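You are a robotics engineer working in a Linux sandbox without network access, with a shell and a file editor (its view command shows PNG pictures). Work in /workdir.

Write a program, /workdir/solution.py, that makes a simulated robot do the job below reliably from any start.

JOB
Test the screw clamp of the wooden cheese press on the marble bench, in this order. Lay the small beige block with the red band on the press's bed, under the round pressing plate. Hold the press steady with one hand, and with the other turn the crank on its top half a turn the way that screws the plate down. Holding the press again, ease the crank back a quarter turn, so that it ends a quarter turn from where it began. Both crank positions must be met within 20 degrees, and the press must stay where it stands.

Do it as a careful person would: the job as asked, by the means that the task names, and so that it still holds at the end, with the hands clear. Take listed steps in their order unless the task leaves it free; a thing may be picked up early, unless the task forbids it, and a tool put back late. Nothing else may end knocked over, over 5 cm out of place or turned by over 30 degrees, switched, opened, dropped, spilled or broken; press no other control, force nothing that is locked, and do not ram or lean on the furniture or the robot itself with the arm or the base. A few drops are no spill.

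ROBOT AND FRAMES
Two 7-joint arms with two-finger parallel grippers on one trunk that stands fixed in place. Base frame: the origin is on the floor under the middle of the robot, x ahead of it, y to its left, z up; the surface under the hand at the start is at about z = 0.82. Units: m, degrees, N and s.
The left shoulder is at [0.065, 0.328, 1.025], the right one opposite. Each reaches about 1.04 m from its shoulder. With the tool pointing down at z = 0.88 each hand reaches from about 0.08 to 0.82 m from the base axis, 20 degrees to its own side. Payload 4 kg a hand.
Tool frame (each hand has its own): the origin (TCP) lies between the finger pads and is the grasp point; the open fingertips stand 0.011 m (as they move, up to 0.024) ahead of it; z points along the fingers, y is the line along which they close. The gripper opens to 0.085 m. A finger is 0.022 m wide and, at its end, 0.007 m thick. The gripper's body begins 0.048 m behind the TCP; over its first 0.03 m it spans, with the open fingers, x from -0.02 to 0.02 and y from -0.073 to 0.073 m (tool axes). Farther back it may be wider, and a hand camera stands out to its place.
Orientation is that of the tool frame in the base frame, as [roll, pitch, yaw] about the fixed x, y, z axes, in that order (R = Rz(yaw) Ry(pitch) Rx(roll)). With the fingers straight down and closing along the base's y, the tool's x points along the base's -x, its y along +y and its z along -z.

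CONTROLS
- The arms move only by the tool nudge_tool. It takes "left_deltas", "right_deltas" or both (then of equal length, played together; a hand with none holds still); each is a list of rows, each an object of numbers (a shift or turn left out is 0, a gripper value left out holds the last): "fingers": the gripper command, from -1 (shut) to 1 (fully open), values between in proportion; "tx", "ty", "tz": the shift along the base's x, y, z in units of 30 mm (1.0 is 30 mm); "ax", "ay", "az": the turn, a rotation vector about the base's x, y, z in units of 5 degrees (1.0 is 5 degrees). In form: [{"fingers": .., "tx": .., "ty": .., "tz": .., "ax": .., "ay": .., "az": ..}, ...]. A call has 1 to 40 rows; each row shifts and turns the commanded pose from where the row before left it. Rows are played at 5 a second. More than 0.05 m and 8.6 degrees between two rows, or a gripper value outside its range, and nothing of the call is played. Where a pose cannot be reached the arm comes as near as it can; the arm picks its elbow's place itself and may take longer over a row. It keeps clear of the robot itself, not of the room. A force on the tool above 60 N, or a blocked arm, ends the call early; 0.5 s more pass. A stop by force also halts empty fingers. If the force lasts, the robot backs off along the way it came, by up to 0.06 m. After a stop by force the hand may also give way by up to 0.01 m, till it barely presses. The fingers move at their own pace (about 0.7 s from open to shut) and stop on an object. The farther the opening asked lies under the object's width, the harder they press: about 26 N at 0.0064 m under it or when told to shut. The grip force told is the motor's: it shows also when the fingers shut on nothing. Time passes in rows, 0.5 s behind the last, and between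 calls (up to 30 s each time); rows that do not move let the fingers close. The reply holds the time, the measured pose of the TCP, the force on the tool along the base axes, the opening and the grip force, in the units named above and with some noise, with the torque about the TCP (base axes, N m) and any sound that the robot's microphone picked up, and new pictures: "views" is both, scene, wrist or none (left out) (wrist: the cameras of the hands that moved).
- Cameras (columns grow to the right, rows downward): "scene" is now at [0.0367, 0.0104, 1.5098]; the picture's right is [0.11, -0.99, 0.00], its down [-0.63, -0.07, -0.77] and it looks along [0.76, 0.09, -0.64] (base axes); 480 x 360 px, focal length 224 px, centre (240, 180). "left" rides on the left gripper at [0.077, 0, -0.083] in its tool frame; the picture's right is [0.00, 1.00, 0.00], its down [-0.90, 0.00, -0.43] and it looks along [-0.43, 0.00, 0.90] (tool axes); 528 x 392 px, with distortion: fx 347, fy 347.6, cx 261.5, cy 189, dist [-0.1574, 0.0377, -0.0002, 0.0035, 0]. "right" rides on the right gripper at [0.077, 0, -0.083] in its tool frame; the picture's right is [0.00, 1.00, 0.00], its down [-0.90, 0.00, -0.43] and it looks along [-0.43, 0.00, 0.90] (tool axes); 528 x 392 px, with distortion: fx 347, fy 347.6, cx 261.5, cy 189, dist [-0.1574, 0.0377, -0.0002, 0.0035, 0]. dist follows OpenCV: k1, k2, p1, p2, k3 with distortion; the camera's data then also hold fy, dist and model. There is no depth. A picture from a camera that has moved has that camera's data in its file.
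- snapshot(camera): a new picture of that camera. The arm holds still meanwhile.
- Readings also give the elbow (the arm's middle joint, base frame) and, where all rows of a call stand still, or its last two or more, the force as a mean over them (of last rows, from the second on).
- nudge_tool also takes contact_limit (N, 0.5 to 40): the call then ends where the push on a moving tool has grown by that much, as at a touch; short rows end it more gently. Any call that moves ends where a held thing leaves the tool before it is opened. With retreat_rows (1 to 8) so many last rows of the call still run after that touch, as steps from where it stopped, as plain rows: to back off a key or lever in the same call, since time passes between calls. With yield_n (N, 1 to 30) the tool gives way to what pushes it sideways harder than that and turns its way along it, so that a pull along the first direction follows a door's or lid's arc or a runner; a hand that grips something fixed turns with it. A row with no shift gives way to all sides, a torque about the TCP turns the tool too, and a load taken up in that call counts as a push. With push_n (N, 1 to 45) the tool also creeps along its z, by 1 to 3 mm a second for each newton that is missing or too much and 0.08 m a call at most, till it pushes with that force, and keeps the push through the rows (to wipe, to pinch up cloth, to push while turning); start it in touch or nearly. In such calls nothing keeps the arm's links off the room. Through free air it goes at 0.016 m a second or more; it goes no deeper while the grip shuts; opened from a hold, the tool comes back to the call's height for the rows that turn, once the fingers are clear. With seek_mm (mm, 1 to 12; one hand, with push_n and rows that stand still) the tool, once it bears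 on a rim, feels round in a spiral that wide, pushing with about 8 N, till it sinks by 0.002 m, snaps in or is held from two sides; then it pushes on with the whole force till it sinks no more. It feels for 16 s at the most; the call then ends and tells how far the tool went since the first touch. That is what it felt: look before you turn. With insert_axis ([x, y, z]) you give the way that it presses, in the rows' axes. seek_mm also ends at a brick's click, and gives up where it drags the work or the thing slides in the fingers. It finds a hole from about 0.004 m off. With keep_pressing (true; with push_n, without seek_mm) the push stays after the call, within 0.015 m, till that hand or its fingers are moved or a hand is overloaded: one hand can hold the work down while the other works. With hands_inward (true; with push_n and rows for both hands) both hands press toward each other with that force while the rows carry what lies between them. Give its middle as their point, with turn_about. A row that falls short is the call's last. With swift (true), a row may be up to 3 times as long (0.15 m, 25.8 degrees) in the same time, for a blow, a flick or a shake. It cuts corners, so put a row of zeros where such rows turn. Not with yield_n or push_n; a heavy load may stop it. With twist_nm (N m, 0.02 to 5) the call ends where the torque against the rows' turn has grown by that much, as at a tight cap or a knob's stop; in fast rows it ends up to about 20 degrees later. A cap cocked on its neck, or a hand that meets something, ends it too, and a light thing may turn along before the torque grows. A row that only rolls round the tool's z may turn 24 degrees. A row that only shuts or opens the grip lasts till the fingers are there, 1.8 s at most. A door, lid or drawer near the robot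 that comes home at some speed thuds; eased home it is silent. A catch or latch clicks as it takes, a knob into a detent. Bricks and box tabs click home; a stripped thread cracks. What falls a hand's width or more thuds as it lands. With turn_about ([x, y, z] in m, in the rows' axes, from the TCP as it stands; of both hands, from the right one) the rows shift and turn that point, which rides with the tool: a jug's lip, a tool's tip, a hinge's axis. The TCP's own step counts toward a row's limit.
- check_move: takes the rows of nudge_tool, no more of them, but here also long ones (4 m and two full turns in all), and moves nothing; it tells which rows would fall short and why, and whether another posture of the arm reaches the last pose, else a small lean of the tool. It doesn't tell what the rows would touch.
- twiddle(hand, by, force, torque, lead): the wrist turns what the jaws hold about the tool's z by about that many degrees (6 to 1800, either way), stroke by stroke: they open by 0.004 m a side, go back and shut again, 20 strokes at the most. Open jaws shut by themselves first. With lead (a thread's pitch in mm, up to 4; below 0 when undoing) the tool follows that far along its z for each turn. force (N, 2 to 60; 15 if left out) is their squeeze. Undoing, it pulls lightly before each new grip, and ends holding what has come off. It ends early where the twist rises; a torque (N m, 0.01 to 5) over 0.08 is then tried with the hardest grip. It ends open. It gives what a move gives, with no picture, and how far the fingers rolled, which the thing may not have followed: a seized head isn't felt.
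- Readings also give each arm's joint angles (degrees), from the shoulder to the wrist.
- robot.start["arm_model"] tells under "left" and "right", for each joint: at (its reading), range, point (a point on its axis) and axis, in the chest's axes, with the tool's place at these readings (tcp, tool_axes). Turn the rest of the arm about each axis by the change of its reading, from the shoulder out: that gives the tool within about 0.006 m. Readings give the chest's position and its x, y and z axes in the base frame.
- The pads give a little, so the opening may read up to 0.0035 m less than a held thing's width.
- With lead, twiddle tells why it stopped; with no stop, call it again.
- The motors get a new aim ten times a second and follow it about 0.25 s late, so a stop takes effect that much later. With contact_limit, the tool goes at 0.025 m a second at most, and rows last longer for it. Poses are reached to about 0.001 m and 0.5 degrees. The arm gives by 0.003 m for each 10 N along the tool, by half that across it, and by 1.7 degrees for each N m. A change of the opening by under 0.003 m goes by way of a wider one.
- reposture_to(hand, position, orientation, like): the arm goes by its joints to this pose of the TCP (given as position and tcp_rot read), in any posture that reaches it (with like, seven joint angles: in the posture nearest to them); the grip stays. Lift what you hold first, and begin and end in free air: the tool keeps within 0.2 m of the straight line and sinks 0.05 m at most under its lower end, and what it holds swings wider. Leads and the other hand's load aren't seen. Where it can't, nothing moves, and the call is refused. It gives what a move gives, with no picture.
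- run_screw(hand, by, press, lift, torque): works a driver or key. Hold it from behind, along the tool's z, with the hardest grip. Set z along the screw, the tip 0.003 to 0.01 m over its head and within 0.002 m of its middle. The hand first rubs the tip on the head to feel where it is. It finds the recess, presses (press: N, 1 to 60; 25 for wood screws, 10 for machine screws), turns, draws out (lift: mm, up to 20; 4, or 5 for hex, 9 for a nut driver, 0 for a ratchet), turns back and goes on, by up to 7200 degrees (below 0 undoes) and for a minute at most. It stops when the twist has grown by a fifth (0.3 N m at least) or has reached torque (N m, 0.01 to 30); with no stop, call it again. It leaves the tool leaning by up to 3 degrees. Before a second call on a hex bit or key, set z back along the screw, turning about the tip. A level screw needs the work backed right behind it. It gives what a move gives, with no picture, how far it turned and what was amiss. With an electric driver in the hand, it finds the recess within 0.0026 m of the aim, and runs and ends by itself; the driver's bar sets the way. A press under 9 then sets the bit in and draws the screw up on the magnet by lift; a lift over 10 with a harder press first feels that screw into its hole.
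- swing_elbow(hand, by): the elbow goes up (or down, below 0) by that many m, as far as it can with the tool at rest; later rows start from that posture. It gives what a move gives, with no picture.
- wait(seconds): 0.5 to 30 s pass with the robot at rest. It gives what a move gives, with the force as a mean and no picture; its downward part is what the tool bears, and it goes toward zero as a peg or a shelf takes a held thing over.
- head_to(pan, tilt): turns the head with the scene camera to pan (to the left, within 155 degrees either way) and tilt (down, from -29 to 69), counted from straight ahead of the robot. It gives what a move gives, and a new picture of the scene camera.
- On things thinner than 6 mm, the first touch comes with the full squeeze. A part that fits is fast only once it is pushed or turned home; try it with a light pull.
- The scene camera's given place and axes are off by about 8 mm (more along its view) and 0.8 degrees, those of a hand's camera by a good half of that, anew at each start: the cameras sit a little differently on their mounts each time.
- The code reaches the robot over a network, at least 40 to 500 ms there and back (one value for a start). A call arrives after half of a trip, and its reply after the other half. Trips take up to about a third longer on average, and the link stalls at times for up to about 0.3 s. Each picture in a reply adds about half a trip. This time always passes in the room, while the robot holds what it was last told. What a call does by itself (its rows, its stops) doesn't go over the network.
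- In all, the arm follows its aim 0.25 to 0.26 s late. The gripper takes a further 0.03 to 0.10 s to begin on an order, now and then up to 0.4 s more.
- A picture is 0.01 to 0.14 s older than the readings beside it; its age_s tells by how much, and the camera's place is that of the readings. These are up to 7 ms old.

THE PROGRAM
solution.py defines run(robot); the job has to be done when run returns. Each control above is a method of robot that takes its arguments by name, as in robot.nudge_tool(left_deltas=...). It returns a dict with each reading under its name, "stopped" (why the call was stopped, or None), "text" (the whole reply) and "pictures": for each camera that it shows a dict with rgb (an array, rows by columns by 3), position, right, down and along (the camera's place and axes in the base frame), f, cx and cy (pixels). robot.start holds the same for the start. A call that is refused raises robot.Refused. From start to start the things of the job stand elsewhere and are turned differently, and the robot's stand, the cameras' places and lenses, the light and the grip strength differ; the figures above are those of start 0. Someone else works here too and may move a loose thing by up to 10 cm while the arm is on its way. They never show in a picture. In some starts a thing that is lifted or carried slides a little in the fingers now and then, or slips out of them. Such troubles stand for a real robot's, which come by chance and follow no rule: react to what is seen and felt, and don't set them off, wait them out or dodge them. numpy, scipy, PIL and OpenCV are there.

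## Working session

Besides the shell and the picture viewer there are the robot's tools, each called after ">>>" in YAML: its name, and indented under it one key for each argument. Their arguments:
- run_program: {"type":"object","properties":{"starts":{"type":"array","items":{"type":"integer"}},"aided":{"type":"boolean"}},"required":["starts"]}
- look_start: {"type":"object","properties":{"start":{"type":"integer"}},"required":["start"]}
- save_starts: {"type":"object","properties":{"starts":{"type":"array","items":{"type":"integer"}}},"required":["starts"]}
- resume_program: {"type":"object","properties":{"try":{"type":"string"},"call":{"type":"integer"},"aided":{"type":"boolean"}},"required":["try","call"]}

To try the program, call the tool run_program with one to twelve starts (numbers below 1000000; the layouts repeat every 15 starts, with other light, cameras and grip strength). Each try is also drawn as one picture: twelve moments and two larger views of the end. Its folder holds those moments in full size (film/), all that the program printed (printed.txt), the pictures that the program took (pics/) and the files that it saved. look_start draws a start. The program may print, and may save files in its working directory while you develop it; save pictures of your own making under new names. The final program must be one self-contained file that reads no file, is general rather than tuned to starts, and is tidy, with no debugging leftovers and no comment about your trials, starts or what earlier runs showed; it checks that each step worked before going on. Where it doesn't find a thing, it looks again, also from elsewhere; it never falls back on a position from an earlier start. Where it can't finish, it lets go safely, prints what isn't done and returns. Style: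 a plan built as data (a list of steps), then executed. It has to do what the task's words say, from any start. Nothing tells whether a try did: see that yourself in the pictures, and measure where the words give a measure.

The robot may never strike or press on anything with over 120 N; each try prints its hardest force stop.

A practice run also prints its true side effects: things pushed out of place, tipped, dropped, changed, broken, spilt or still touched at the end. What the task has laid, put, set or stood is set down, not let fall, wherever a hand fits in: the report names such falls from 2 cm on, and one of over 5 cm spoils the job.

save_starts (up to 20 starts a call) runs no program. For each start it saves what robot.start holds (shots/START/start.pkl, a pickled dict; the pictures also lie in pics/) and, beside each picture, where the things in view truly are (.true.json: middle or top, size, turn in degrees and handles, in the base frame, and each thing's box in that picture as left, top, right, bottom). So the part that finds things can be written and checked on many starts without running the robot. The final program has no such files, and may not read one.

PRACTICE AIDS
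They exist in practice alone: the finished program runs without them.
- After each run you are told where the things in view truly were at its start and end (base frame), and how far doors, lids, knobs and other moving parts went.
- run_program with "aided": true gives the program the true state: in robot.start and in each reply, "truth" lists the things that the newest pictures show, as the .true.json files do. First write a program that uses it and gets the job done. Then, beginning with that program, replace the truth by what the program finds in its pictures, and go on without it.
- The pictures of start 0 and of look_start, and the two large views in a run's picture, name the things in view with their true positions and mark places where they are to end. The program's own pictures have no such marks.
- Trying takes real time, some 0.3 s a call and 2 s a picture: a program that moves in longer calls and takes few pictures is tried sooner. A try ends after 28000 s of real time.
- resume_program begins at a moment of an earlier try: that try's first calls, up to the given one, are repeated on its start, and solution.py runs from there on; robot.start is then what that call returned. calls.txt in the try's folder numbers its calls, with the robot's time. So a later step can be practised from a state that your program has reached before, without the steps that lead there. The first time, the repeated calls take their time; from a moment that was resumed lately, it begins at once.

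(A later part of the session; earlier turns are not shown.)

```bash
cd /workdir && wc -l main.py && cat mk.sh && sed -n 1,420p main.py
```

```text
1139 main.py
#!/bin/sh
# mk.sh [dbg]
if [ "$1" = dbg ]; then cat main.py tmp/dbg.py > solution.py; else cp main.py solution.py; fi
python3 -c "import solution"
"""Test the screw clamp of the cheese press.

The banded block is laid under the pressing plate. Then one hand holds a post of
the press while the other turns the crank half a turn down, and, after a new
hold, a quarter turn back. The steps are listed in PLAN at the end of the file.

Lengths are in metres and angles in degrees, in the robot's base frame.
"""
import itertools
from typing import NamedTuple

import cv2
import numpy as np
from scipy.ndimage import map_coordinates
from scipy.optimize import least_squares, minimize
from scipy.spatial import cKDTree
from scipy.spatial.transform import Rotation

UP = np.array([0.0, 0.0, 1.0])
BENCH_Z = 0.82

# The press, measured (back, left, up) from the point of the bench under its screw.
BED_TOP, BED_DEPTH, BED_WIDTH = 0.115, 0.09, 0.13
POST_OFFSET, POST_DIAMETER, POST_GRIP_HEIGHT = 0.1165, 0.022, 0.19
CRANK_RADIUS, KNOB_DIAMETER, KNOB_GRIP_HEIGHT = 0.09, 0.029, 0.388
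KNOB_PROFILE = ((0.0095, 0.357), (0.0142, 0.391), (0.0105, 0.411))
PLATE_PROFILE = ((0.0455, 0.1995), (0.0455, 0.214))
LANDING = (-0.058, 0.062)  # free spot on the bed's front, beside the plate

# The block's length, width and height: lying flat, on its side and on its end.
BLOCK_RESTS = ((0.05, 0.032, 0.02), (0.05, 0.02, 0.032), (0.032, 0.02, 0.05))
BLOCK_ROUNDING = 0.003

# The hand, in its tool frame.
FULL_OPENING, FINGER_REACH, FINGER_HALF_WIDTH = 0.085, 0.024, 0.011
CAMERA_PLACE = np.array([0.077, 0.0, -0.083])
UNDER_PLATE_DIP = 30  # the hand fits between bed and plate at this dip

BLOCK_TOLERANCE = 0.012
PRESS_TOLERANCE = 0.015
CRANK_TOLERANCE = 8
TRIES = 4


class Unfinished(Exception):
    """A step could not be brought about."""


# ---------------------------------------------------------------- geometry

def heading_vector(angle):
    return np.array([np.cos(np.radians(angle)), np.sin(np.radians(angle)), 0.0])


def bearing(origin, target):
    return np.degrees(np.arctan2(target[1] - origin[1], target[0] - origin[0]))


def wrapped(angle, period=360):
    return (angle + period / 2) % period - period / 2


def level_axes(angle):
    return np.column_stack([heading_vector(angle), heading_vector(angle + 90), UP])


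def grid(*ranges):
    return np.stack(np.meshgrid(*ranges, indexing="ij"), -1).reshape(-1, len(ranges))


def lathed(centre, profile):
    """Vertices of an upright round solid with the given (radius, height) profile."""
    ring = np.array([heading_vector(a) for a in range(0, 360, 12)])
    return np.vstack([centre + radius * ring + height * UP for radius, height in profile])


class Pose(NamedTuple):
    point: np.ndarray
    axes: np.ndarray

    @staticmethod
    def aimed(point, azimuth, dip):
        """Fingers towards azimuth and dip below the level, closing level, camera on top."""
        ahead, (cos, sin, _) = heading_vector(azimuth), heading_vector(dip)
        x, z = sin * ahead + cos * UP, cos * ahead - sin * UP
        return Pose(np.asarray(point, float), np.column_stack([x, np.cross(z, x), z]))

    def shifted(self, shift):
        return Pose(self.point + shift, self.axes)

    def back(self, distance):
        return self.shifted(-distance * self.axes[:, 2])

    def up(self, distance):
        return self.shifted(distance * UP)

    def turn_to(self, other):
        return Rotation.from_matrix(other.axes @ self.axes.T).as_rotvec()


def subdivide(route, stride=0.02, turn=5):
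    """The poses that follow route[0] along the route, in short even steps."""
    poses = []
    for a, b in zip(route, route[1:]):
        shift, spin = b.point - a.point, a.turn_to(b)
        steps = 1 + int(max(np.linalg.norm(shift) / stride, np.degrees(np.linalg.norm(spin)) / turn))
        poses += [Pose(a.point + t * shift, Rotation.from_rotvec(t * spin).as_matrix() @ a.axes)
                  for t in np.arange(1, steps + 1) / steps]
    return poses


class Press(NamedTuple):
    x: float
    y: float
    heading: float  # from its front to its back
    crank: float = 0.0  # clockwise seen from above, from its right-hand side
    plate_drop: float = 0.0

    def place(self, local):
        return np.asarray(local) @ level_axes(self.heading).T + [self.x, self.y, BENCH_Z]

    def local(self, point):
        return (np.asarray(point) - [self.x, self.y, BENCH_Z]) @ level_axes(self.heading)

    def knob_offset(self):
        return CRANK_RADIUS * heading_vector(-90 - self.crank)

    def distance_to(self, other):
        return np.hypot(self.x - other.x, self.y - other.y)

    def is_over_bed(self, point):
        back, left, _ = self.local(point)
        return abs(back) < BED_DEPTH and abs(left) < BED_WIDTH

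    def wooden_parts(self):
        """Vertices of bed, legs, beam, plate and, last, the crank's knob."""
        depth = (-0.0895, 0.0895)
        parts = [grid(depth, (-0.1293, 0.1293), (0.0905, 0.114)),
                 grid(depth, (0.106, 0.1293), (0, 0.0905)),
                 grid(depth, (-0.106, -0.1293), (0, 0.0905)),
                 grid((-0.0243, 0.0243), (-0.1343, 0.1343), (0.3005, 0.329)),
                 lathed(-self.plate_drop * UP, PLATE_PROFILE),
                 lathed(self.knob_offset(), KNOB_PROFILE)]
        return [self.place(part) for part in parts]

    def cloud(self):
        """Points on all of the press, for keeping clear of it."""
        def span(low, high):
            return np.linspace(low, high, 2 + int((high - low) / 0.012))

        def rod(centre, radius, low, high):
            return lathed(np.array(centre), [(radius, z) for z in span(low, high)])

        depth = span(-BED_DEPTH, BED_DEPTH)
        return self.place(np.vstack([
            grid(depth, span(-BED_WIDTH, BED_WIDTH), (0.09, BED_TOP)),
            grid(depth, (-BED_WIDTH, -0.105, 0.105, BED_WIDTH), span(0, 0.09)),
            grid(span(-0.125, -BED_DEPTH), span(-0.016, 0.016), (0.1,)),
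            grid(span(-0.025, 0.025), span(-0.135, 0.135), span(0.3, 0.33)),
            rod((0, POST_OFFSET, 0), POST_DIAMETER / 2, BED_TOP, 0.3),
            rod((0, -POST_OFFSET, 0), POST_DIAMETER / 2, BED_TOP, 0.3),
            rod((0, 0, -self.plate_drop), 0.046, 0.199, 0.215),
            rod((0, 0, 0), 0.02, 0.2, 0.35),
            rod(self.knob_offset(), KNOB_DIAMETER / 2, 0.35, 0.412)]))

    def cup_room(self):
        """Points round the room under the spout, which is left to the cup that catches the whey."""
        return self.place(lathed(np.array([-0.135, 0, 0]), [(0.04, z) for z in np.linspace(0, 0.075, 8)]))


class Block(NamedTuple):
    foot: np.ndarray  # the middle of its underside
    yaw: float = 0.0
    size: tuple = BLOCK_RESTS[0]

    @property
    def lies_flat(self):
        return self.size == BLOCK_RESTS[0]

    @property
    def on_bed(self):
        return self.foot[2] > BENCH_Z + BED_TOP / 2

    def is_near(self, foot):
        return np.linalg.norm(self.foot - foot) < 0.05

    def corners(self, inset=0.0):
        half = np.array(self.size) / 2
        box = grid(*[(inset - h, h - inset) for h in half])
        return box @ level_axes(self.yaw).T + self.foot + half[2] * UP


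# -------------------------------------------------------------- perception

def grey_tint(rgb):
    """The colour that a camera gives to the grey wall and bench."""
    pixels = rgb.reshape(-1, 3).astype(float)
    low, high = pixels.min(1), pixels.max(1)
    grey = pixels[(high < 1.45 * low) & (low > 50) & (high < 250)]
    tint = np.median(grey if len(grey) else pixels + 1, axis=0)
    return tint / tint.mean()


class View:
    """An undistorted, white-balanced picture with its camera."""

    def __init__(self, picture, tint, mount_error=(0, 0, 0)):
        self.axes = np.column_stack([picture["right"], picture["down"], picture["along"]])
        self.origin = np.asarray(picture["position"]) + self.axes @ mount_error
        self.focal = np.array([picture["f"], picture.get("fy", picture["f"])])
        self.centre = np.array([picture["cx"], picture["cy"]]) - 0.5
        rgb = np.asarray(picture["rgb"], np.float32)
        if "dist" in picture:
            lens = np.diag([*self.focal, 1.0])
            lens[:2, 2] = self.centre
            rgb = cv2.undistort(rgb, lens, np.asarray(picture["dist"], float))
        red, green, blue = cv2.split(cv2.GaussianBlur(rgb, (0, 0), 0.6) / tint.astype(np.float32) + 2)
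        self.light = (red + green + blue) / 3
        self.brown = red - blue
        reddish, yellowish = np.log(red / green), np.log(green / blue)
        self.saturation = reddish + yellowish
        self.wood = (reddish > 0.15) & (yellowish > 0.24) & (reddish - yellowish < 0.2)
        self.beige = (yellowish > 0.16) & (reddish < 0.16) & (yellowish - reddish > 0.08) & (green > 35)
        self.red = (reddish > 0.22) & (reddish - yellowish > 0.12) & (red > 30)

    def pixels_of(self, seen):
        """Pixels of points that are given in the camera's own frame."""
        return self.centre + self.focal * seen[..., :2] / np.maximum(seen[..., 2:], 1e-3)

    def seen(self, points):
        return (points - self.origin) @ self.axes

    def project(self, points):
        return self.pixels_of(self.seen(points))

    def on_level(self, pixel, height):
        """Where the pixel's ray meets the level at that height, or None."""
        ray = self.axes @ [*((pixel - self.centre) / self.focal), 1]
        distance = (height - self.origin[2]) / ray[2] if ray[2] else -1
        return self.origin + distance * ray if distance > 0 else None


def sample(image, pixels, outside=np.nan):
    return map_coordinates(np.asarray(image, np.float32), [pixels[..., 1], pixels[..., 0]],
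                           order=1, cval=outside)


def mount_error_from_fingers(view, tool, opening):
    """How far a hand camera sits from its stated place, from the outline of its dark pads."""
    run = np.linspace(0, 1, 8)[:, None]
    tip = [0.007, 1, 0.011] + run * [-0.014, 0, 0]
    underside = [-0.011, 1, 0.005] + run * [0, 0, -0.022]
    edges, outward = [], []
    for side, edge in itertools.product((1, -1), (tip, underside)):
        edges.append(view.seen(tool.point + (edge * [1, side * opening / 2, 1]) @ tool.axes.T))
        across = np.diff(view.pixels_of(edges[-1][[0, -1]]), axis=0)[0, ::-1] * [1, -1]
        outward += [across / np.linalg.norm(across) * -side * np.sign(across[0])] * len(edge)
    edges, outward = np.vstack(edges), np.array(outward)

    def contrast(errors, gap):
        pixels = view.pixels_of(edges - errors[..., None, :])
        bright, dark = (sample(view.light, pixels + way * gap * outward) for way in (1, -1))
        return np.nan_to_num(np.tanh(3 * (bright - dark) / (bright + dark))).mean(-1)

    sideways = np.arange(-0.013, 0.0131, 0.001)
    errors = grid(sideways, sideways, 2 * sideways)
    rough = errors[contrast(errors, 3).argmax()]
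    best = minimize(lambda error: -contrast(error, 1), rough, method="Nelder-Mead",
                    options={"initial_simplex": rough + 0.0006 * np.eye(4, 3), "xatol": 2e-5})
    return best.x if -best.fun > 0.2 else None


def spot_press(view):
    """The press's rough pose: where wood and gaps in the picture match its shape."""
    across = np.linspace(-0.115, 0.115, 7)
    wood = [grid((-0.024,), across, (0.315,)),
            grid((-0.09, -0.05, 0.0), across * 0.85, (0.11,)),
            grid((-0.09,), (-0.118, 0.118), (0.02, 0.045, 0.07))]
    gaps = [grid((0,), (-0.17, 0.17), (0.315, 0.26)),
            grid((0.03,), across[3:], (0.36,)),
            grid((0,), (-0.08, 0.08), (0.255, 0.235)),
            grid((-0.09, -0.04), (-0.165, 0.165), (0.11,)),
            grid((-0.115,), across, (0,))]
    mask = cv2.GaussianBlur(view.wood.astype(np.float32), (0, 0), 1.5)
    places = grid(np.arange(0.4, 1.2, 0.01), np.arange(-0.7, 0.7, 0.01), (BENCH_Z,))
    places = places[sample(mask, view.project(places + 0.315 * UP), 0) > 0.3]
    best_score, best = 0.45, None
    for heading in range(-60, 61, 10) if len(places) else ():
        def shares(groups, unseen):
            return np.array([sample(mask, view.project(places[:, None] + g @ level_axes(heading).T),
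                                    unseen).mean(1) for g in groups])
        scores = shares(wood, 0).mean(0) - 1.5 * shares(gaps, 0.3).mean(0)
        if scores.max() > best_score:
            best_score, best = scores.max(), Press(*places[scores.argmax(), :2], heading)
    return best and (fit_press(view, best, (7, 4, 3))[0] or best)


def spot_crank(view, press, angles):
    """The crank angle at which the knob covers most wood that the press's body doesn't explain."""
    def painted(parts):
        image = np.zeros(view.wood.shape, np.uint8)
        for part in parts:
            cv2.fillConvexPoly(image, cv2.convexHull(view.project(part).round().astype(np.int32)), 1)
        return image

    body = cv2.dilate(painted(press.wooden_parts()[:-1]), np.ones((3, 3)))
    evidence = np.where(view.wood, 1.0 - body, -1.0)
    scores = [(evidence * painted(press._replace(crank=a).wooden_parts()[-1:])).sum() for a in angles]
    return float(angles[np.argmax(scores)]) if max(scores) > 0 else None


def outline_matches(view, parts, reach):
    """Pairs the outline of convex parts with edges from wood to grey, up to reach pixels away.

    Gives the weights of the vertices for each outline point, its normal, the edge's
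    pixel and the index of its part.
    """
    pixels = view.project(np.vstack(parts))
    weights, normals, owners, first = [], [], [], 0
    for index, part in enumerate(parts):
        hull = first + cv2.convexHull(pixels[first:first + len(part)].astype(np.float32),
                                      returnPoints=False).ravel()
        first += len(part)
        for a, b in zip(hull, np.roll(hull, -1)):
            edge = pixels[b] - pixels[a]
            length = np.linalg.norm(edge)
            count = min(int(length / 4) + 1, 150)
            for t in (np.arange(count) + 0.5) / count:
                weights.append(np.bincount([a, b], [1 - t, t], len(pixels)))
                normals.append(np.array([edge[1], -edge[0]]) / max(length, 1e-9))
                owners.append(index)
    weights, normals, owners = np.array(weights), np.array(normals), np.array(owners)
    offsets = np.arange(-reach - 2, reach + 2.1, 0.5)
    lines = (weights @ pixels)[:, None] + offsets[:, None] * normals[:, None]
    saturation, brown = sample(view.saturation, lines), sample(view.brown, lines)
    fall = np.nan_to_num(brown[:, :-2] - brown[:, 2:])
    fall[:, :2] = fall[:, -2:] = 0
    peak = fall.argmax(1)
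    rows = np.arange(len(peak))
    is_edge = ((saturation[rows, np.maximum(peak - 3, 0)] > 0.4)
               & (saturation[rows, np.minimum(peak + 5, len(offsets) - 1)] < 0.3))
    near = np.maximum(fall, 1e-6) * (abs(np.arange(fall.shape[1]) - peak[:, None]) <= 3)
    edges = weights @ pixels + ((near @ offsets[1:-1]) / near.sum(1))[:, None] * normals
    return weights[is_edge], normals[is_edge], edges[is_edge], owners[is_edge]


def fit_press(view, guess, reaches=(14, 8, 4, 3)):
    """Fits the press's outline to the picture. Gives the pose, or None, and whether the knob was seen.

    The camera may also tilt a little about the fingers, on which it was aligned.
    """
    spread = np.array([0.02, 0.02, 5, 15, 0.005, 0.008, 0.008, 0.008])
    pivot = np.array([0, 0, 0.11])
    start, change = np.array([*guess, 0, 0, 0]), np.zeros(8)

    def vertex_pixels(change):
        values = start + change * spread
        seen = view.seen(np.vstack(Press(*values[:5]).wooden_parts()))
        return view.pixels_of(Rotation.from_rotvec(values[5:]).apply(seen - pivot) + pivot)

    for reach in reaches:
        press = Press(*(start + change * spread)[:5])
        weights, normals, edges, owners = outline_matches(view, press.wooden_parts(), reach)
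        if len(edges) < 30:
            return None, False
        fit = least_squares(lambda c: np.r_[((weights @ vertex_pixels(c) - edges) * normals).sum(1), c],
                            change, loss="soft_l1" if reach > 8 else "cauchy", f_scale=0.3 * reach)
        change = fit.x
    agree = abs(fit.fun[:len(edges)]) < 1.2
    if agree.sum() < 30 or agree.mean() < 0.6:
        return None, False
    on_knob = owners == len(press.wooden_parts()) - 1
    return Press(*(start + change * spread)[:5]), (agree & on_knob).sum() >= 8


def place_of(view, pixel, press):
    """Where a thing of the block's height stands that is seen at this pixel, or None if off the bench."""
    for level in (BENCH_Z + BED_TOP, BENCH_Z):
        point = view.on_level(pixel, level + 0.015)
        if point is None:
            return None
        if press.is_over_bed(point):
            break
    return point - 0.015 * UP if 0.2 < point[0] < press.x + 0.15 and abs(point[1]) < 0.9 else None


def spot_blocks(view, press):
    """Rough places of beige things of the block's size with a darker stripe, the likeliest first."""
    closed = cv2.morphologyEx(view.beige.astype(np.uint8), cv2.MORPH_CLOSE, np.ones((7, 7)))
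    count, labels, stats, middles = cv2.connectedComponentsWithStats(closed)
    leads = []
    for label in range(1, count):
        foot = place_of(view, middles[label], press)
        if foot is not None:
            area = stats[label, cv2.CC_STAT_AREA] * (view.seen(foot)[2] / view.focal[0]) ** 2
            striped = (view.wood | view.red)[labels == label].mean()
            if 0.0006 < area < 0.004 and 0.04 < striped < 0.5:
                leads.append((abs(np.log(area / 0.002)) + abs(np.log(striped / 0.2)), foot))
    return [foot for _, foot in sorted(leads, key=lambda lead: lead[0])]


def fit_block(view, outline, foot, sizes):
    """The block near foot whose silhouette matches the outline best, and the misfit in metres."""
    directions = np.array([heading_vector(a)[:2] for a in range(0, 360, 15)]).T
    extents = (outline @ directions).max(0) + 0.3
    scale = view.focal[0] / view.seen(foot)[2]

    def misfit(values, size):
        block = Block(foot + [values[0], values[1], 0], values[2], size)
        model = (view.project(block.corners(BLOCK_ROUNDING)) @ directions).max(0)
        return (model - extents) / scale + BLOCK_ROUNDING

    fits = [(least_squares(misfit, [0, 0, yaw], x_scale=[0.01, 0.01, 20], args=(size,)), size)
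            for size in sizes for yaw in (20, 80, 140)]
    fit, size = min(fits, key=lambda pair: pair[0].cost * (1 if pair[1] == BLOCK_RESTS[0] else 1.5))
    return Block(foot + [fit.x[0], fit.x[1], 0], fit.x[2], size), np.sqrt(np.mean(fit.fun ** 2))


def find_block(view, press, sizes=BLOCK_RESTS):
    """The beige block with its red band, on the bench or on the press's bed, or None."""
```

```bash
cd /workdir && sed -n 420,800p main.py
```

```text
    """The beige block with its red band, on the bench or on the press's bed, or None."""
    either = cv2.morphologyEx((view.beige | view.red).astype(np.uint8), cv2.MORPH_CLOSE, np.ones((5, 5)))
    rows, columns = np.indices(either.shape)
    count, bands, stats, middles = cv2.connectedComponentsWithStats(view.red.astype(np.uint8))
    best, best_misfit = None, 1.0
    for band in range(1, count):
        foot = place_of(view, middles[band], press)
        if foot is None:
            continue
        scale = view.focal[0] / view.seen(foot)[2]
        if not 3e-5 < stats[band, cv2.CC_STAT_AREA] / scale ** 2 < 8e-4:
            continue
        close = np.hypot(columns - middles[band][0], rows - middles[band][1]) < 0.037 * scale + 1
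        labels = cv2.connectedComponents(either * close)[1]
        blob = (labels == labels[bands == band].max()) & (labels > 0)
        if (blob & view.beige).sum() < max(2e-4 * scale ** 2, 0.35 * blob.sum()):
            continue
        outline = cv2.convexHull(cv2.findNonZero(blob.astype(np.uint8)))[:, 0]
        block, misfit = fit_block(view, outline, foot, sizes)
        if misfit < min(best_misfit, 0.002 + 1 / scale):
            best, best_misfit = block, misfit
    return best


def standing_things(views, block):
    """Points on whatever else stands around the block: where all views show the same above the bench."""
    def mean(image):
        return cv2.blur(image, (9, 9))

    offsets = np.arange(-0.22, 0.22, 0.002)
    cells = (block.foot * [1, 1, 0] + grid(offsets, offsets, (BENCH_Z,))).reshape(len(offsets), -1, 3)
    heights = np.arange(0, 0.15, 0.005)
    agreement = []
    for height in heights:
        patches = [sample(view.light, view.project(cells + height * UP), 0) for view in views]
        in_all = cv2.erode(np.min(patches, axis=0), np.ones((11, 11))) > 0
        spreads = [np.sqrt(np.maximum(mean(p * p) - mean(p) ** 2, 0) + 4) for p in patches]
        agreement.append(in_all * np.min(
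            [(mean(patches[i] * patches[j]) - mean(patches[i]) * mean(patches[j])) / (spreads[i] * spreads[j])
             for i, j in itertools.combinations(range(len(views)), 2)], axis=0))
    agreement = np.array(agreement)
    tops = heights[agreement.argmax(0)]
    stands = (agreement.max(0) > np.maximum(0.85, agreement[:2].max(0) + 0.15)) & (tops > 0.02)
    stands &= (abs((cells - block.foot) @ level_axes(block.yaw))[..., :2]
               > np.array(block.size[:2]) / 2 + 0.012).any(-1)
    stands = cv2.morphologyEx(stands.astype(np.uint8), cv2.MORPH_OPEN, np.ones((3, 3))) > 0
    feet, tops = cells[::2, ::2][stands[::2, ::2]], tops[::2, ::2][stands[::2, ::2]]
    return np.vstack([feet + (tops * share)[:, None] * UP for share in np.linspace(0.2, 1, 7)])


# ------------------------------------------------------------------ motion

def hand_clearance(points, axes, obstacles, opening=FULL_OPENING, fingertips=True):
    """The hand's distance from a tree of obstacle points, for each of the given poses."""
    balls = [(0, 0, -0.125, 0.046), (0, 0, -0.17, 0.047), (0, 0, -0.22, 0.048), (0, 0, -0.29, 0.06),
             (0.08, 0, -0.097, 0.019), (-0.045, 0, -0.1, 0.026)]
    for side in (1, -1):
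        pad = side * opening / 2
        balls += [(0.062, side * 0.025, -0.15, 0.022), (0, side * 0.035, -0.085, 0.024),
                  (0, side * 0.052, -0.06, 0.021), (0, pad + side * 0.012, -0.032, 0.018)]
        if fingertips:
            balls += [(0, pad + side * 0.006, -0.01, 0.012), (0, pad + side * 0.002, 0.01, 0.009)]
    balls = np.array(balls)
    centres = points[..., None, :] + balls[:, :3] @ np.swapaxes(axes, -1, -2)
    return (obstacles.query(centres, distance_upper_bound=0.4)[0] - balls[:, 3]).min(-1)


class Arm:
    """Kinematics of one arm, for many postures (rows of joint angles in radians) at once."""

    def __init__(self, model, chest, chest_axes):
        self.zero = np.radians(model["at"])
        self.low, self.high = np.radians(model["range"]).T
        self.points = chest + np.array(model["point"]) @ chest_axes
        self.axes = np.array(model["axis"]) @ chest_axes
        self.tool = Pose(chest + np.array(model["tcp"]) @ chest_axes,
                         (np.array(model["tool_axes"]) @ chest_axes).T)
        self.shoulder = self.points[1]

    def frames(self, postures):
        """The tool's points and axes, and the joints' points and axes."""
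        turn, shift = np.tile(np.eye(3), (len(postures), 1, 1)), np.zeros((len(postures), 3))
        points, axes = [], []
        for point, axis, angle in zip(self.points, self.axes, (postures - self.zero).T):
            points.append(turn @ point + shift)
            axes.append(turn @ axis)
            turn = turn @ Rotation.from_rotvec(np.outer(angle, axis)).as_matrix()
            shift = points[-1] - turn @ point
        return turn @ self.tool.point + shift, turn @ self.tool.axes, np.stack(points, 1), np.stack(axes, 1)

    def skeleton(self, postures):
        """Points along the links, from the middle of the upper arm to the gripper's body."""
        tool, _, joints, _ = self.frames(postures)
        links = np.concatenate([joints[:, 2:], (joints[:, 6:] + tool[:, None]) / 2], 1)
        return np.concatenate([links, (links[:, 1:] + links[:, :-1]) / 2], 1)

    def solve(self, postures, pose, rounds):
        """Moves the postures to the pose by the least joint travel. Gives them and their errors."""
        for _ in range(rounds):
            tool, tool_axes, joints, axes = self.frames(postures)
            spin = Rotation.from_matrix(pose.axes @ tool_axes.transpose(0, 2, 1)).as_rotvec()
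            error = np.hstack([pose.point - tool, 0.3 * spin])
            effect = np.concatenate([np.cross(axes, tool[:, None] - joints), 0.3 * axes], 2)
            step = effect @ np.linalg.solve(effect.transpose(0, 2, 1) @ effect + 1e-4 * np.eye(6),
                                            error[..., None])
            postures = np.clip(postures + np.clip(step[..., 0], -0.4, 0.4), self.low, self.high)
        return postures, np.linalg.norm(error, axis=1)

    def route_costs(self, postures, route, robot_body):
        """How awkward the route is from each posture; infinite where it cannot be followed."""
        travel, strain = np.zeros(len(postures)), np.zeros(len(postures))
        for pose in subdivide(route):
            after, errors = self.solve(postures, pose, 3)
            step = np.linalg.norm(after - postures, axis=1)
            postures, travel = after, travel + step
            skeleton = self.skeleton(postures)
            margins = np.array([
                (np.minimum(postures - self.low, self.high - postures).min(1) - 0.06) / 0.3,
                (postures[:, 3] - 0.3) / 0.3,
                (0.6 - step) / 0.4,
                (skeleton[:, 1, 2] - self.shoulder[2] - 0.12) / 0.1,
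                (robot_body.query(skeleton)[0].min(1) - 0.12) / 0.1,
                (0.003 - errors) / 0.002]).min(0)
            strain = np.maximum(strain, np.where(margins < 0, np.inf, 1 - margins))
        return travel + 8 * strain

    def postures_for(self, route, robot_body):
        """A spread of postures at route[0] that can follow the route, and their costs."""
        seeds = np.random.default_rng(0).uniform(self.low, self.high, (400, 7)) * [1, 0.5, 1, 1, 1, 0.7, 0.8]
        postures, errors = self.solve(seeds, route[0], 30)
        postures = postures[errors < 5e-4]
        costs = self.route_costs(postures, [route[0], *route], robot_body) if len(postures) else np.zeros(0)
        return postures[costs < np.inf], costs[costs < np.inf]

    def swing_costs(self, firsts, lasts, obstacles):
        """The cost of swinging the joints from the first postures to the last; infinite near an obstacle."""
        swings = np.linspace(firsts, lasts, 20, axis=1)
        points, axes, _, _ = self.frames(swings.reshape(-1, 7))
        clearances = hand_clearance(points, axes, obstacles).reshape(len(swings), -1).min(1)
        points = points.reshape(len(swings), -1, 3)
        line = np.linspace(points[0, 0], points[0, -1], 20)
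        # A swing that strays is replaced by one of the robot's own, within 0.2 m of the line.
        strays = (cKDTree(line).query(points)[0].max(1) > 0.18) | (points[..., 2].min(1) < line[:, 2].min() - 0.04)
        clearances[strays] = obstacles.query(line)[0].min() - 0.2
        return np.where(clearances > 0.05, 4 + 8 * strays + np.linalg.norm(lasts - firsts, axis=1), np.inf)


class Link:
    """The robot, with its newest readings."""

    def __init__(self, robot):
        self.robot = robot
        self.readings = dict(robot.start)

    def call(self, control, **arguments):
        reply = getattr(self.robot, control)(**arguments)
        self.readings.update(reply)
        return reply


class Hand:
    """One arm with its gripper and camera."""

    def __init__(self, link, name):
        self.link, self.name = link, name
        self.side = 1 if name == "left" else -1
        start = link.readings
        self.arm = Arm(start["arm_model"][name], np.array(start["chest position"]),
                       np.array(start["chest axes"]))
        self.tint = self.mount_error = None
        self.holding = None

    def reading(self, what):
        return np.array(self.link.readings[f"{self.name}_{what}"], float)

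    @property
    def pose(self):
        return Pose(self.reading("position"),
                    Rotation.from_euler("xyz", self.reading("tcp_rot"), degrees=True).as_matrix())

    @property
    def posture(self):
        return np.radians(self.reading("joint angles"))

    def grips(self, width):
        return abs(self.reading("gripper_width") + 0.002 - width) < 0.006 and self.reading("finger_force") > 4

    def play(self, rows, **options):
        """Plays the rows; False if they were stopped."""
        for first in range(0, len(rows), 40):
            reply = self.link.call("nudge_tool", **{f"{self.name}_deltas": rows[first:first + 40]}, **options)
            if reply["stopped"]:
                return False
        return True

    def move(self, *route, stride=0.025, guard=None):
        """Goes straight from pose to pose, stopping at a push of guard newtons. True on arrival."""
        poses = [self.pose] + subdivide([self.pose, *route], stride, 6)
        rows = [dict(zip(("tx", "ty", "tz", "ax", "ay", "az"),
                         np.r_[(b.point - a.point) / 0.03, np.degrees(a.turn_to(b)) / 5].tolist()))
                for a, b in zip(poses, poses[1:])]
        played = self.play(rows + [{}], **({"contact_limit": guard} if guard else {}))
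        return played and np.linalg.norm(self.pose.point - route[-1].point) < 0.012

    def set_fingers(self, *openings):
        self.play([{"fingers": float(min(2 * opening / FULL_OPENING - 1, 1))} for opening in openings])

    def close_on(self, width, squeeze):
        """Shuts the fingers, slowly where they meet a thing of that width. True if they hold it."""
        self.set_fingers(*(width + np.arange(0.012, 0, -0.004)), *[width - squeeze] * 3)
        return self.grips(width)

    def swing(self, pose, postures, costs, most=np.inf):
        """Swings the joints to the cheapest of these postures at the pose, if it costs under most."""
        orientation = Rotation.from_matrix(pose.axes).as_euler("xyz", degrees=True)
        for best in np.argsort(costs)[:min(3, (costs < most).sum())]:
            try:
                self.link.call("reposture_to", hand=self.name, position=pose.point.tolist(),
                               orientation=orientation.tolist(), like=np.degrees(postures[best]).tolist())
            except self.link.robot.Refused:
                continue
            return np.linalg.norm(self.pose.point - pose.point) < 0.012
        return False

    def enter(self, route, obstacles, robot_body):
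        """Goes to route[0], straight or by a swing, in a posture that can follow the rest. False if it cannot."""
        way = subdivide([self.pose, route[0]])
        clearances = hand_clearance(np.array([p.point for p in way]), np.array([p.axes for p in way]), obstacles)
        straight_cost = np.inf
        if clearances.min() > min(0.02, clearances[0] - 0.003, clearances[-1] - 0.003):
            straight_cost = self.arm.route_costs(self.posture[None], [self.pose, *route], robot_body)[0]
        postures, costs = self.arm.postures_for(route, robot_body)
        if len(postures) and self.swing(
                route[0], postures, costs + self.arm.swing_costs(self.posture[None], postures, obstacles),
                straight_cost):
            return True
        return straight_cost < np.inf and self.move(route[0])

    def refold_for(self, route, obstacles, robot_body):
        """Changes the arm's posture on the spot to one from which it can swing to the route. True if done."""
        postures, costs = self.arm.postures_for(route, robot_body)
        here, errors = self.arm.solve(postures, self.pose, 40)
        fit = errors < 5e-4
        return fit.any() and self.swing(
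            self.pose, here[fit], costs[fit] + self.arm.swing_costs(self.posture[None], here[fit], obstacles)
            + self.arm.swing_costs(here[fit], postures[fit], obstacles))

    def look(self):
        picture = self.link.call("snapshot", camera=self.name)["pictures"][self.name]
        if self.tint is None:
            self.tint = grey_tint(np.asarray(picture["rgb"]))
        if self.mount_error is None and self.reading("gripper_width") > FULL_OPENING - 0.002:
            self.mount_error = mount_error_from_fingers(View(picture, self.tint), self.pose, FULL_OPENING)
        return View(picture, self.tint, np.zeros(3) if self.mount_error is None else self.mount_error)


class Grasp(NamedTuple):
    """A way to take the block and the way that it is to be put down again."""
    hand: Hand
    side: int  # quarter turns from the block's length to the direction of the fingers
    dip: float
    put_azimuth: float
    put_dip: float
    goal: np.ndarray

    def width(self, block):
        return block.size[1 - self.side % 2]

    def opening(self, block):
        return min(self.width(block) + 0.026, FULL_OPENING)

    def pose_at(self, block, foot, azimuth, dip):
        """The fingertips reach to just above the ground, with the pads around the block's middle."""
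        cos, sin, _ = heading_vector(self.dip)
        height = FINGER_REACH * sin + FINGER_HALF_WIDTH * cos + block.size[2] / 2 - 0.008
        return Pose.aimed(foot - 0.007 * heading_vector(azimuth) + height * UP, azimuth, dip)

    def take(self, block):
        return self.pose_at(block, block.foot, block.yaw + 90 * self.side, self.dip)

    def put(self, block):
        return self.pose_at(block, self.goal, self.put_azimuth, self.put_dip)


# --------------------------------------------------------------------- job

class Job:
    """What is known about the scene, and the steps that change it."""

    def __init__(self, robot):
        self.link = Link(robot)
        self.hands = [Hand(self.link, "left"), Hand(self.link, "right")]
        self.scene_tint = grey_tint(np.asarray(robot.start["pictures"]["scene"]["rgb"]))
        self.press = self.press_at_first = self.holder = self.cranker = None
        self.clutter, self.failed_grasps = np.zeros((0, 3)), []

    # Getting about

    def other(self, hand):
        return self.hands[hand is self.hands[0]]

    def surroundings(self, hand):
        """Trees of points on the press and on the rest of the robot."""
        other = self.other(hand)
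        mast = grid((-0.03, 0.03), (0,), np.arange(0.9, 1.6, 0.05))
        return (cKDTree(self.press.cloud() if self.press else mast),
                cKDTree(np.vstack([mast, other.arm.skeleton(other.posture[None])[0]])))

    def enter(self, hand, route):
        """Brings the hand to the route's start, if need be by way of its resting place. False if it cannot."""
        obstacles, robot_body = self.surroundings(hand)
        if hand.enter(route, obstacles, robot_body):
            return True
        if not len(hand.arm.postures_for(route, robot_body)[0]):
            return False
        self.rest(hand)
        return hand.enter(route, obstacles, robot_body) or (
            hand.refold_for(route, obstacles, robot_body) and hand.enter(route, obstacles, robot_body))

    def rest_pose(self, hand):
        """Raised on the hand's own side, with its camera on the press."""
        point = np.array([0.38, 0.38 * hand.side, 1.22])
        inward = -hand.side * bearing(point, self.press) if self.press else 0
        return Pose.aimed(point, -hand.side * np.clip(inward, 32, 55), 5)

    def rest(self, hand):
        pose = self.rest_pose(hand)
        if np.linalg.norm(hand.pose.point - pose.point) < 0.01 and np.linalg.norm(hand.pose.turn_to(pose)) < 0.1:
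            return
        for _ in range(2 * TRIES):
            if hand.enter([pose], *self.surroundings(hand)):
                return
            towards = pose.point - hand.pose.point
            hand.move(hand.pose.back(0.03).shifted(0.03 * towards / np.linalg.norm(towards)), guard=5)
        raise Unfinished(f"the {hand.name} hand cannot get back to its resting place")

    # Looking

    def scene_views(self):
        """Pictures of the head camera: as it stands, then turned to several sides."""
        yield View(self.link.call("snapshot", camera="scene")["pictures"]["scene"], self.scene_tint)
        for pan, tilt in ((0, 52), (35, 42), (-35, 42), (0, 38)):
            yield View(self.link.call("head_to", pan=pan, tilt=tilt)["pictures"]["scene"], self.scene_tint)

    def measure_press(self, view, guess, crank_range=40):
        """Takes the press's pose from the view. Gives whether the body, and the knob, were seen."""
        press, knob_seen = fit_press(view, guess)
        if press and crank_range:
            crank = spot_crank(view, press, guess.crank + np.arange(-crank_range, crank_range, 3))
            if crank is not None:
                press, knob_seen = fit_press(view, press._replace(crank=crank), (6, 3, 3))
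        if press:
            self.press = press if knob_seen else press._replace(crank=guess.crank)
        return press is not None, knob_seen

    def survey_press(self, hand):
        """Measures the press from the hand's resting place, wherever it stands. True if it was seen."""
        self.rest(hand)
        view = hand.look()
        if self.press and self.measure_press(view, self.press, 180)[0]:
            return True
        rough = spot_press(view)
        crank = self.press.crank if self.press else 0
        return rough is not None and self.measure_press(view, rough._replace(crank=crank), 180)[0]

    def find_press(self):
        """Spots the press with the head camera and measures it with those of the hands."""
        first = View(self.link.readings["pictures"]["scene"], self.scene_tint)
        for view in itertools.chain([first], self.scene_views()):
            self.press = spot_press(view)
            if any([self.survey_press(hand) for hand in self.hands]):
                left_reaches = np.linalg.norm(self.hands[0].arm.shoulder[:2] - self.press[:2]) < 0.9
                self.cranker, self.holder = self.hands if left_reaches else self.hands[::-1]
                return
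        raise Unfinished("the press is not in sight")

    def bed_view_poses(self, hand, foot):
        """Low in front of the press, from where the camera sees in under the plate."""
        return [Pose.aimed(foot + 0.025 * UP, self.press.heading - slant * hand.side, 22).back(0.13)
                for slant in (20, 35, 50)]
```

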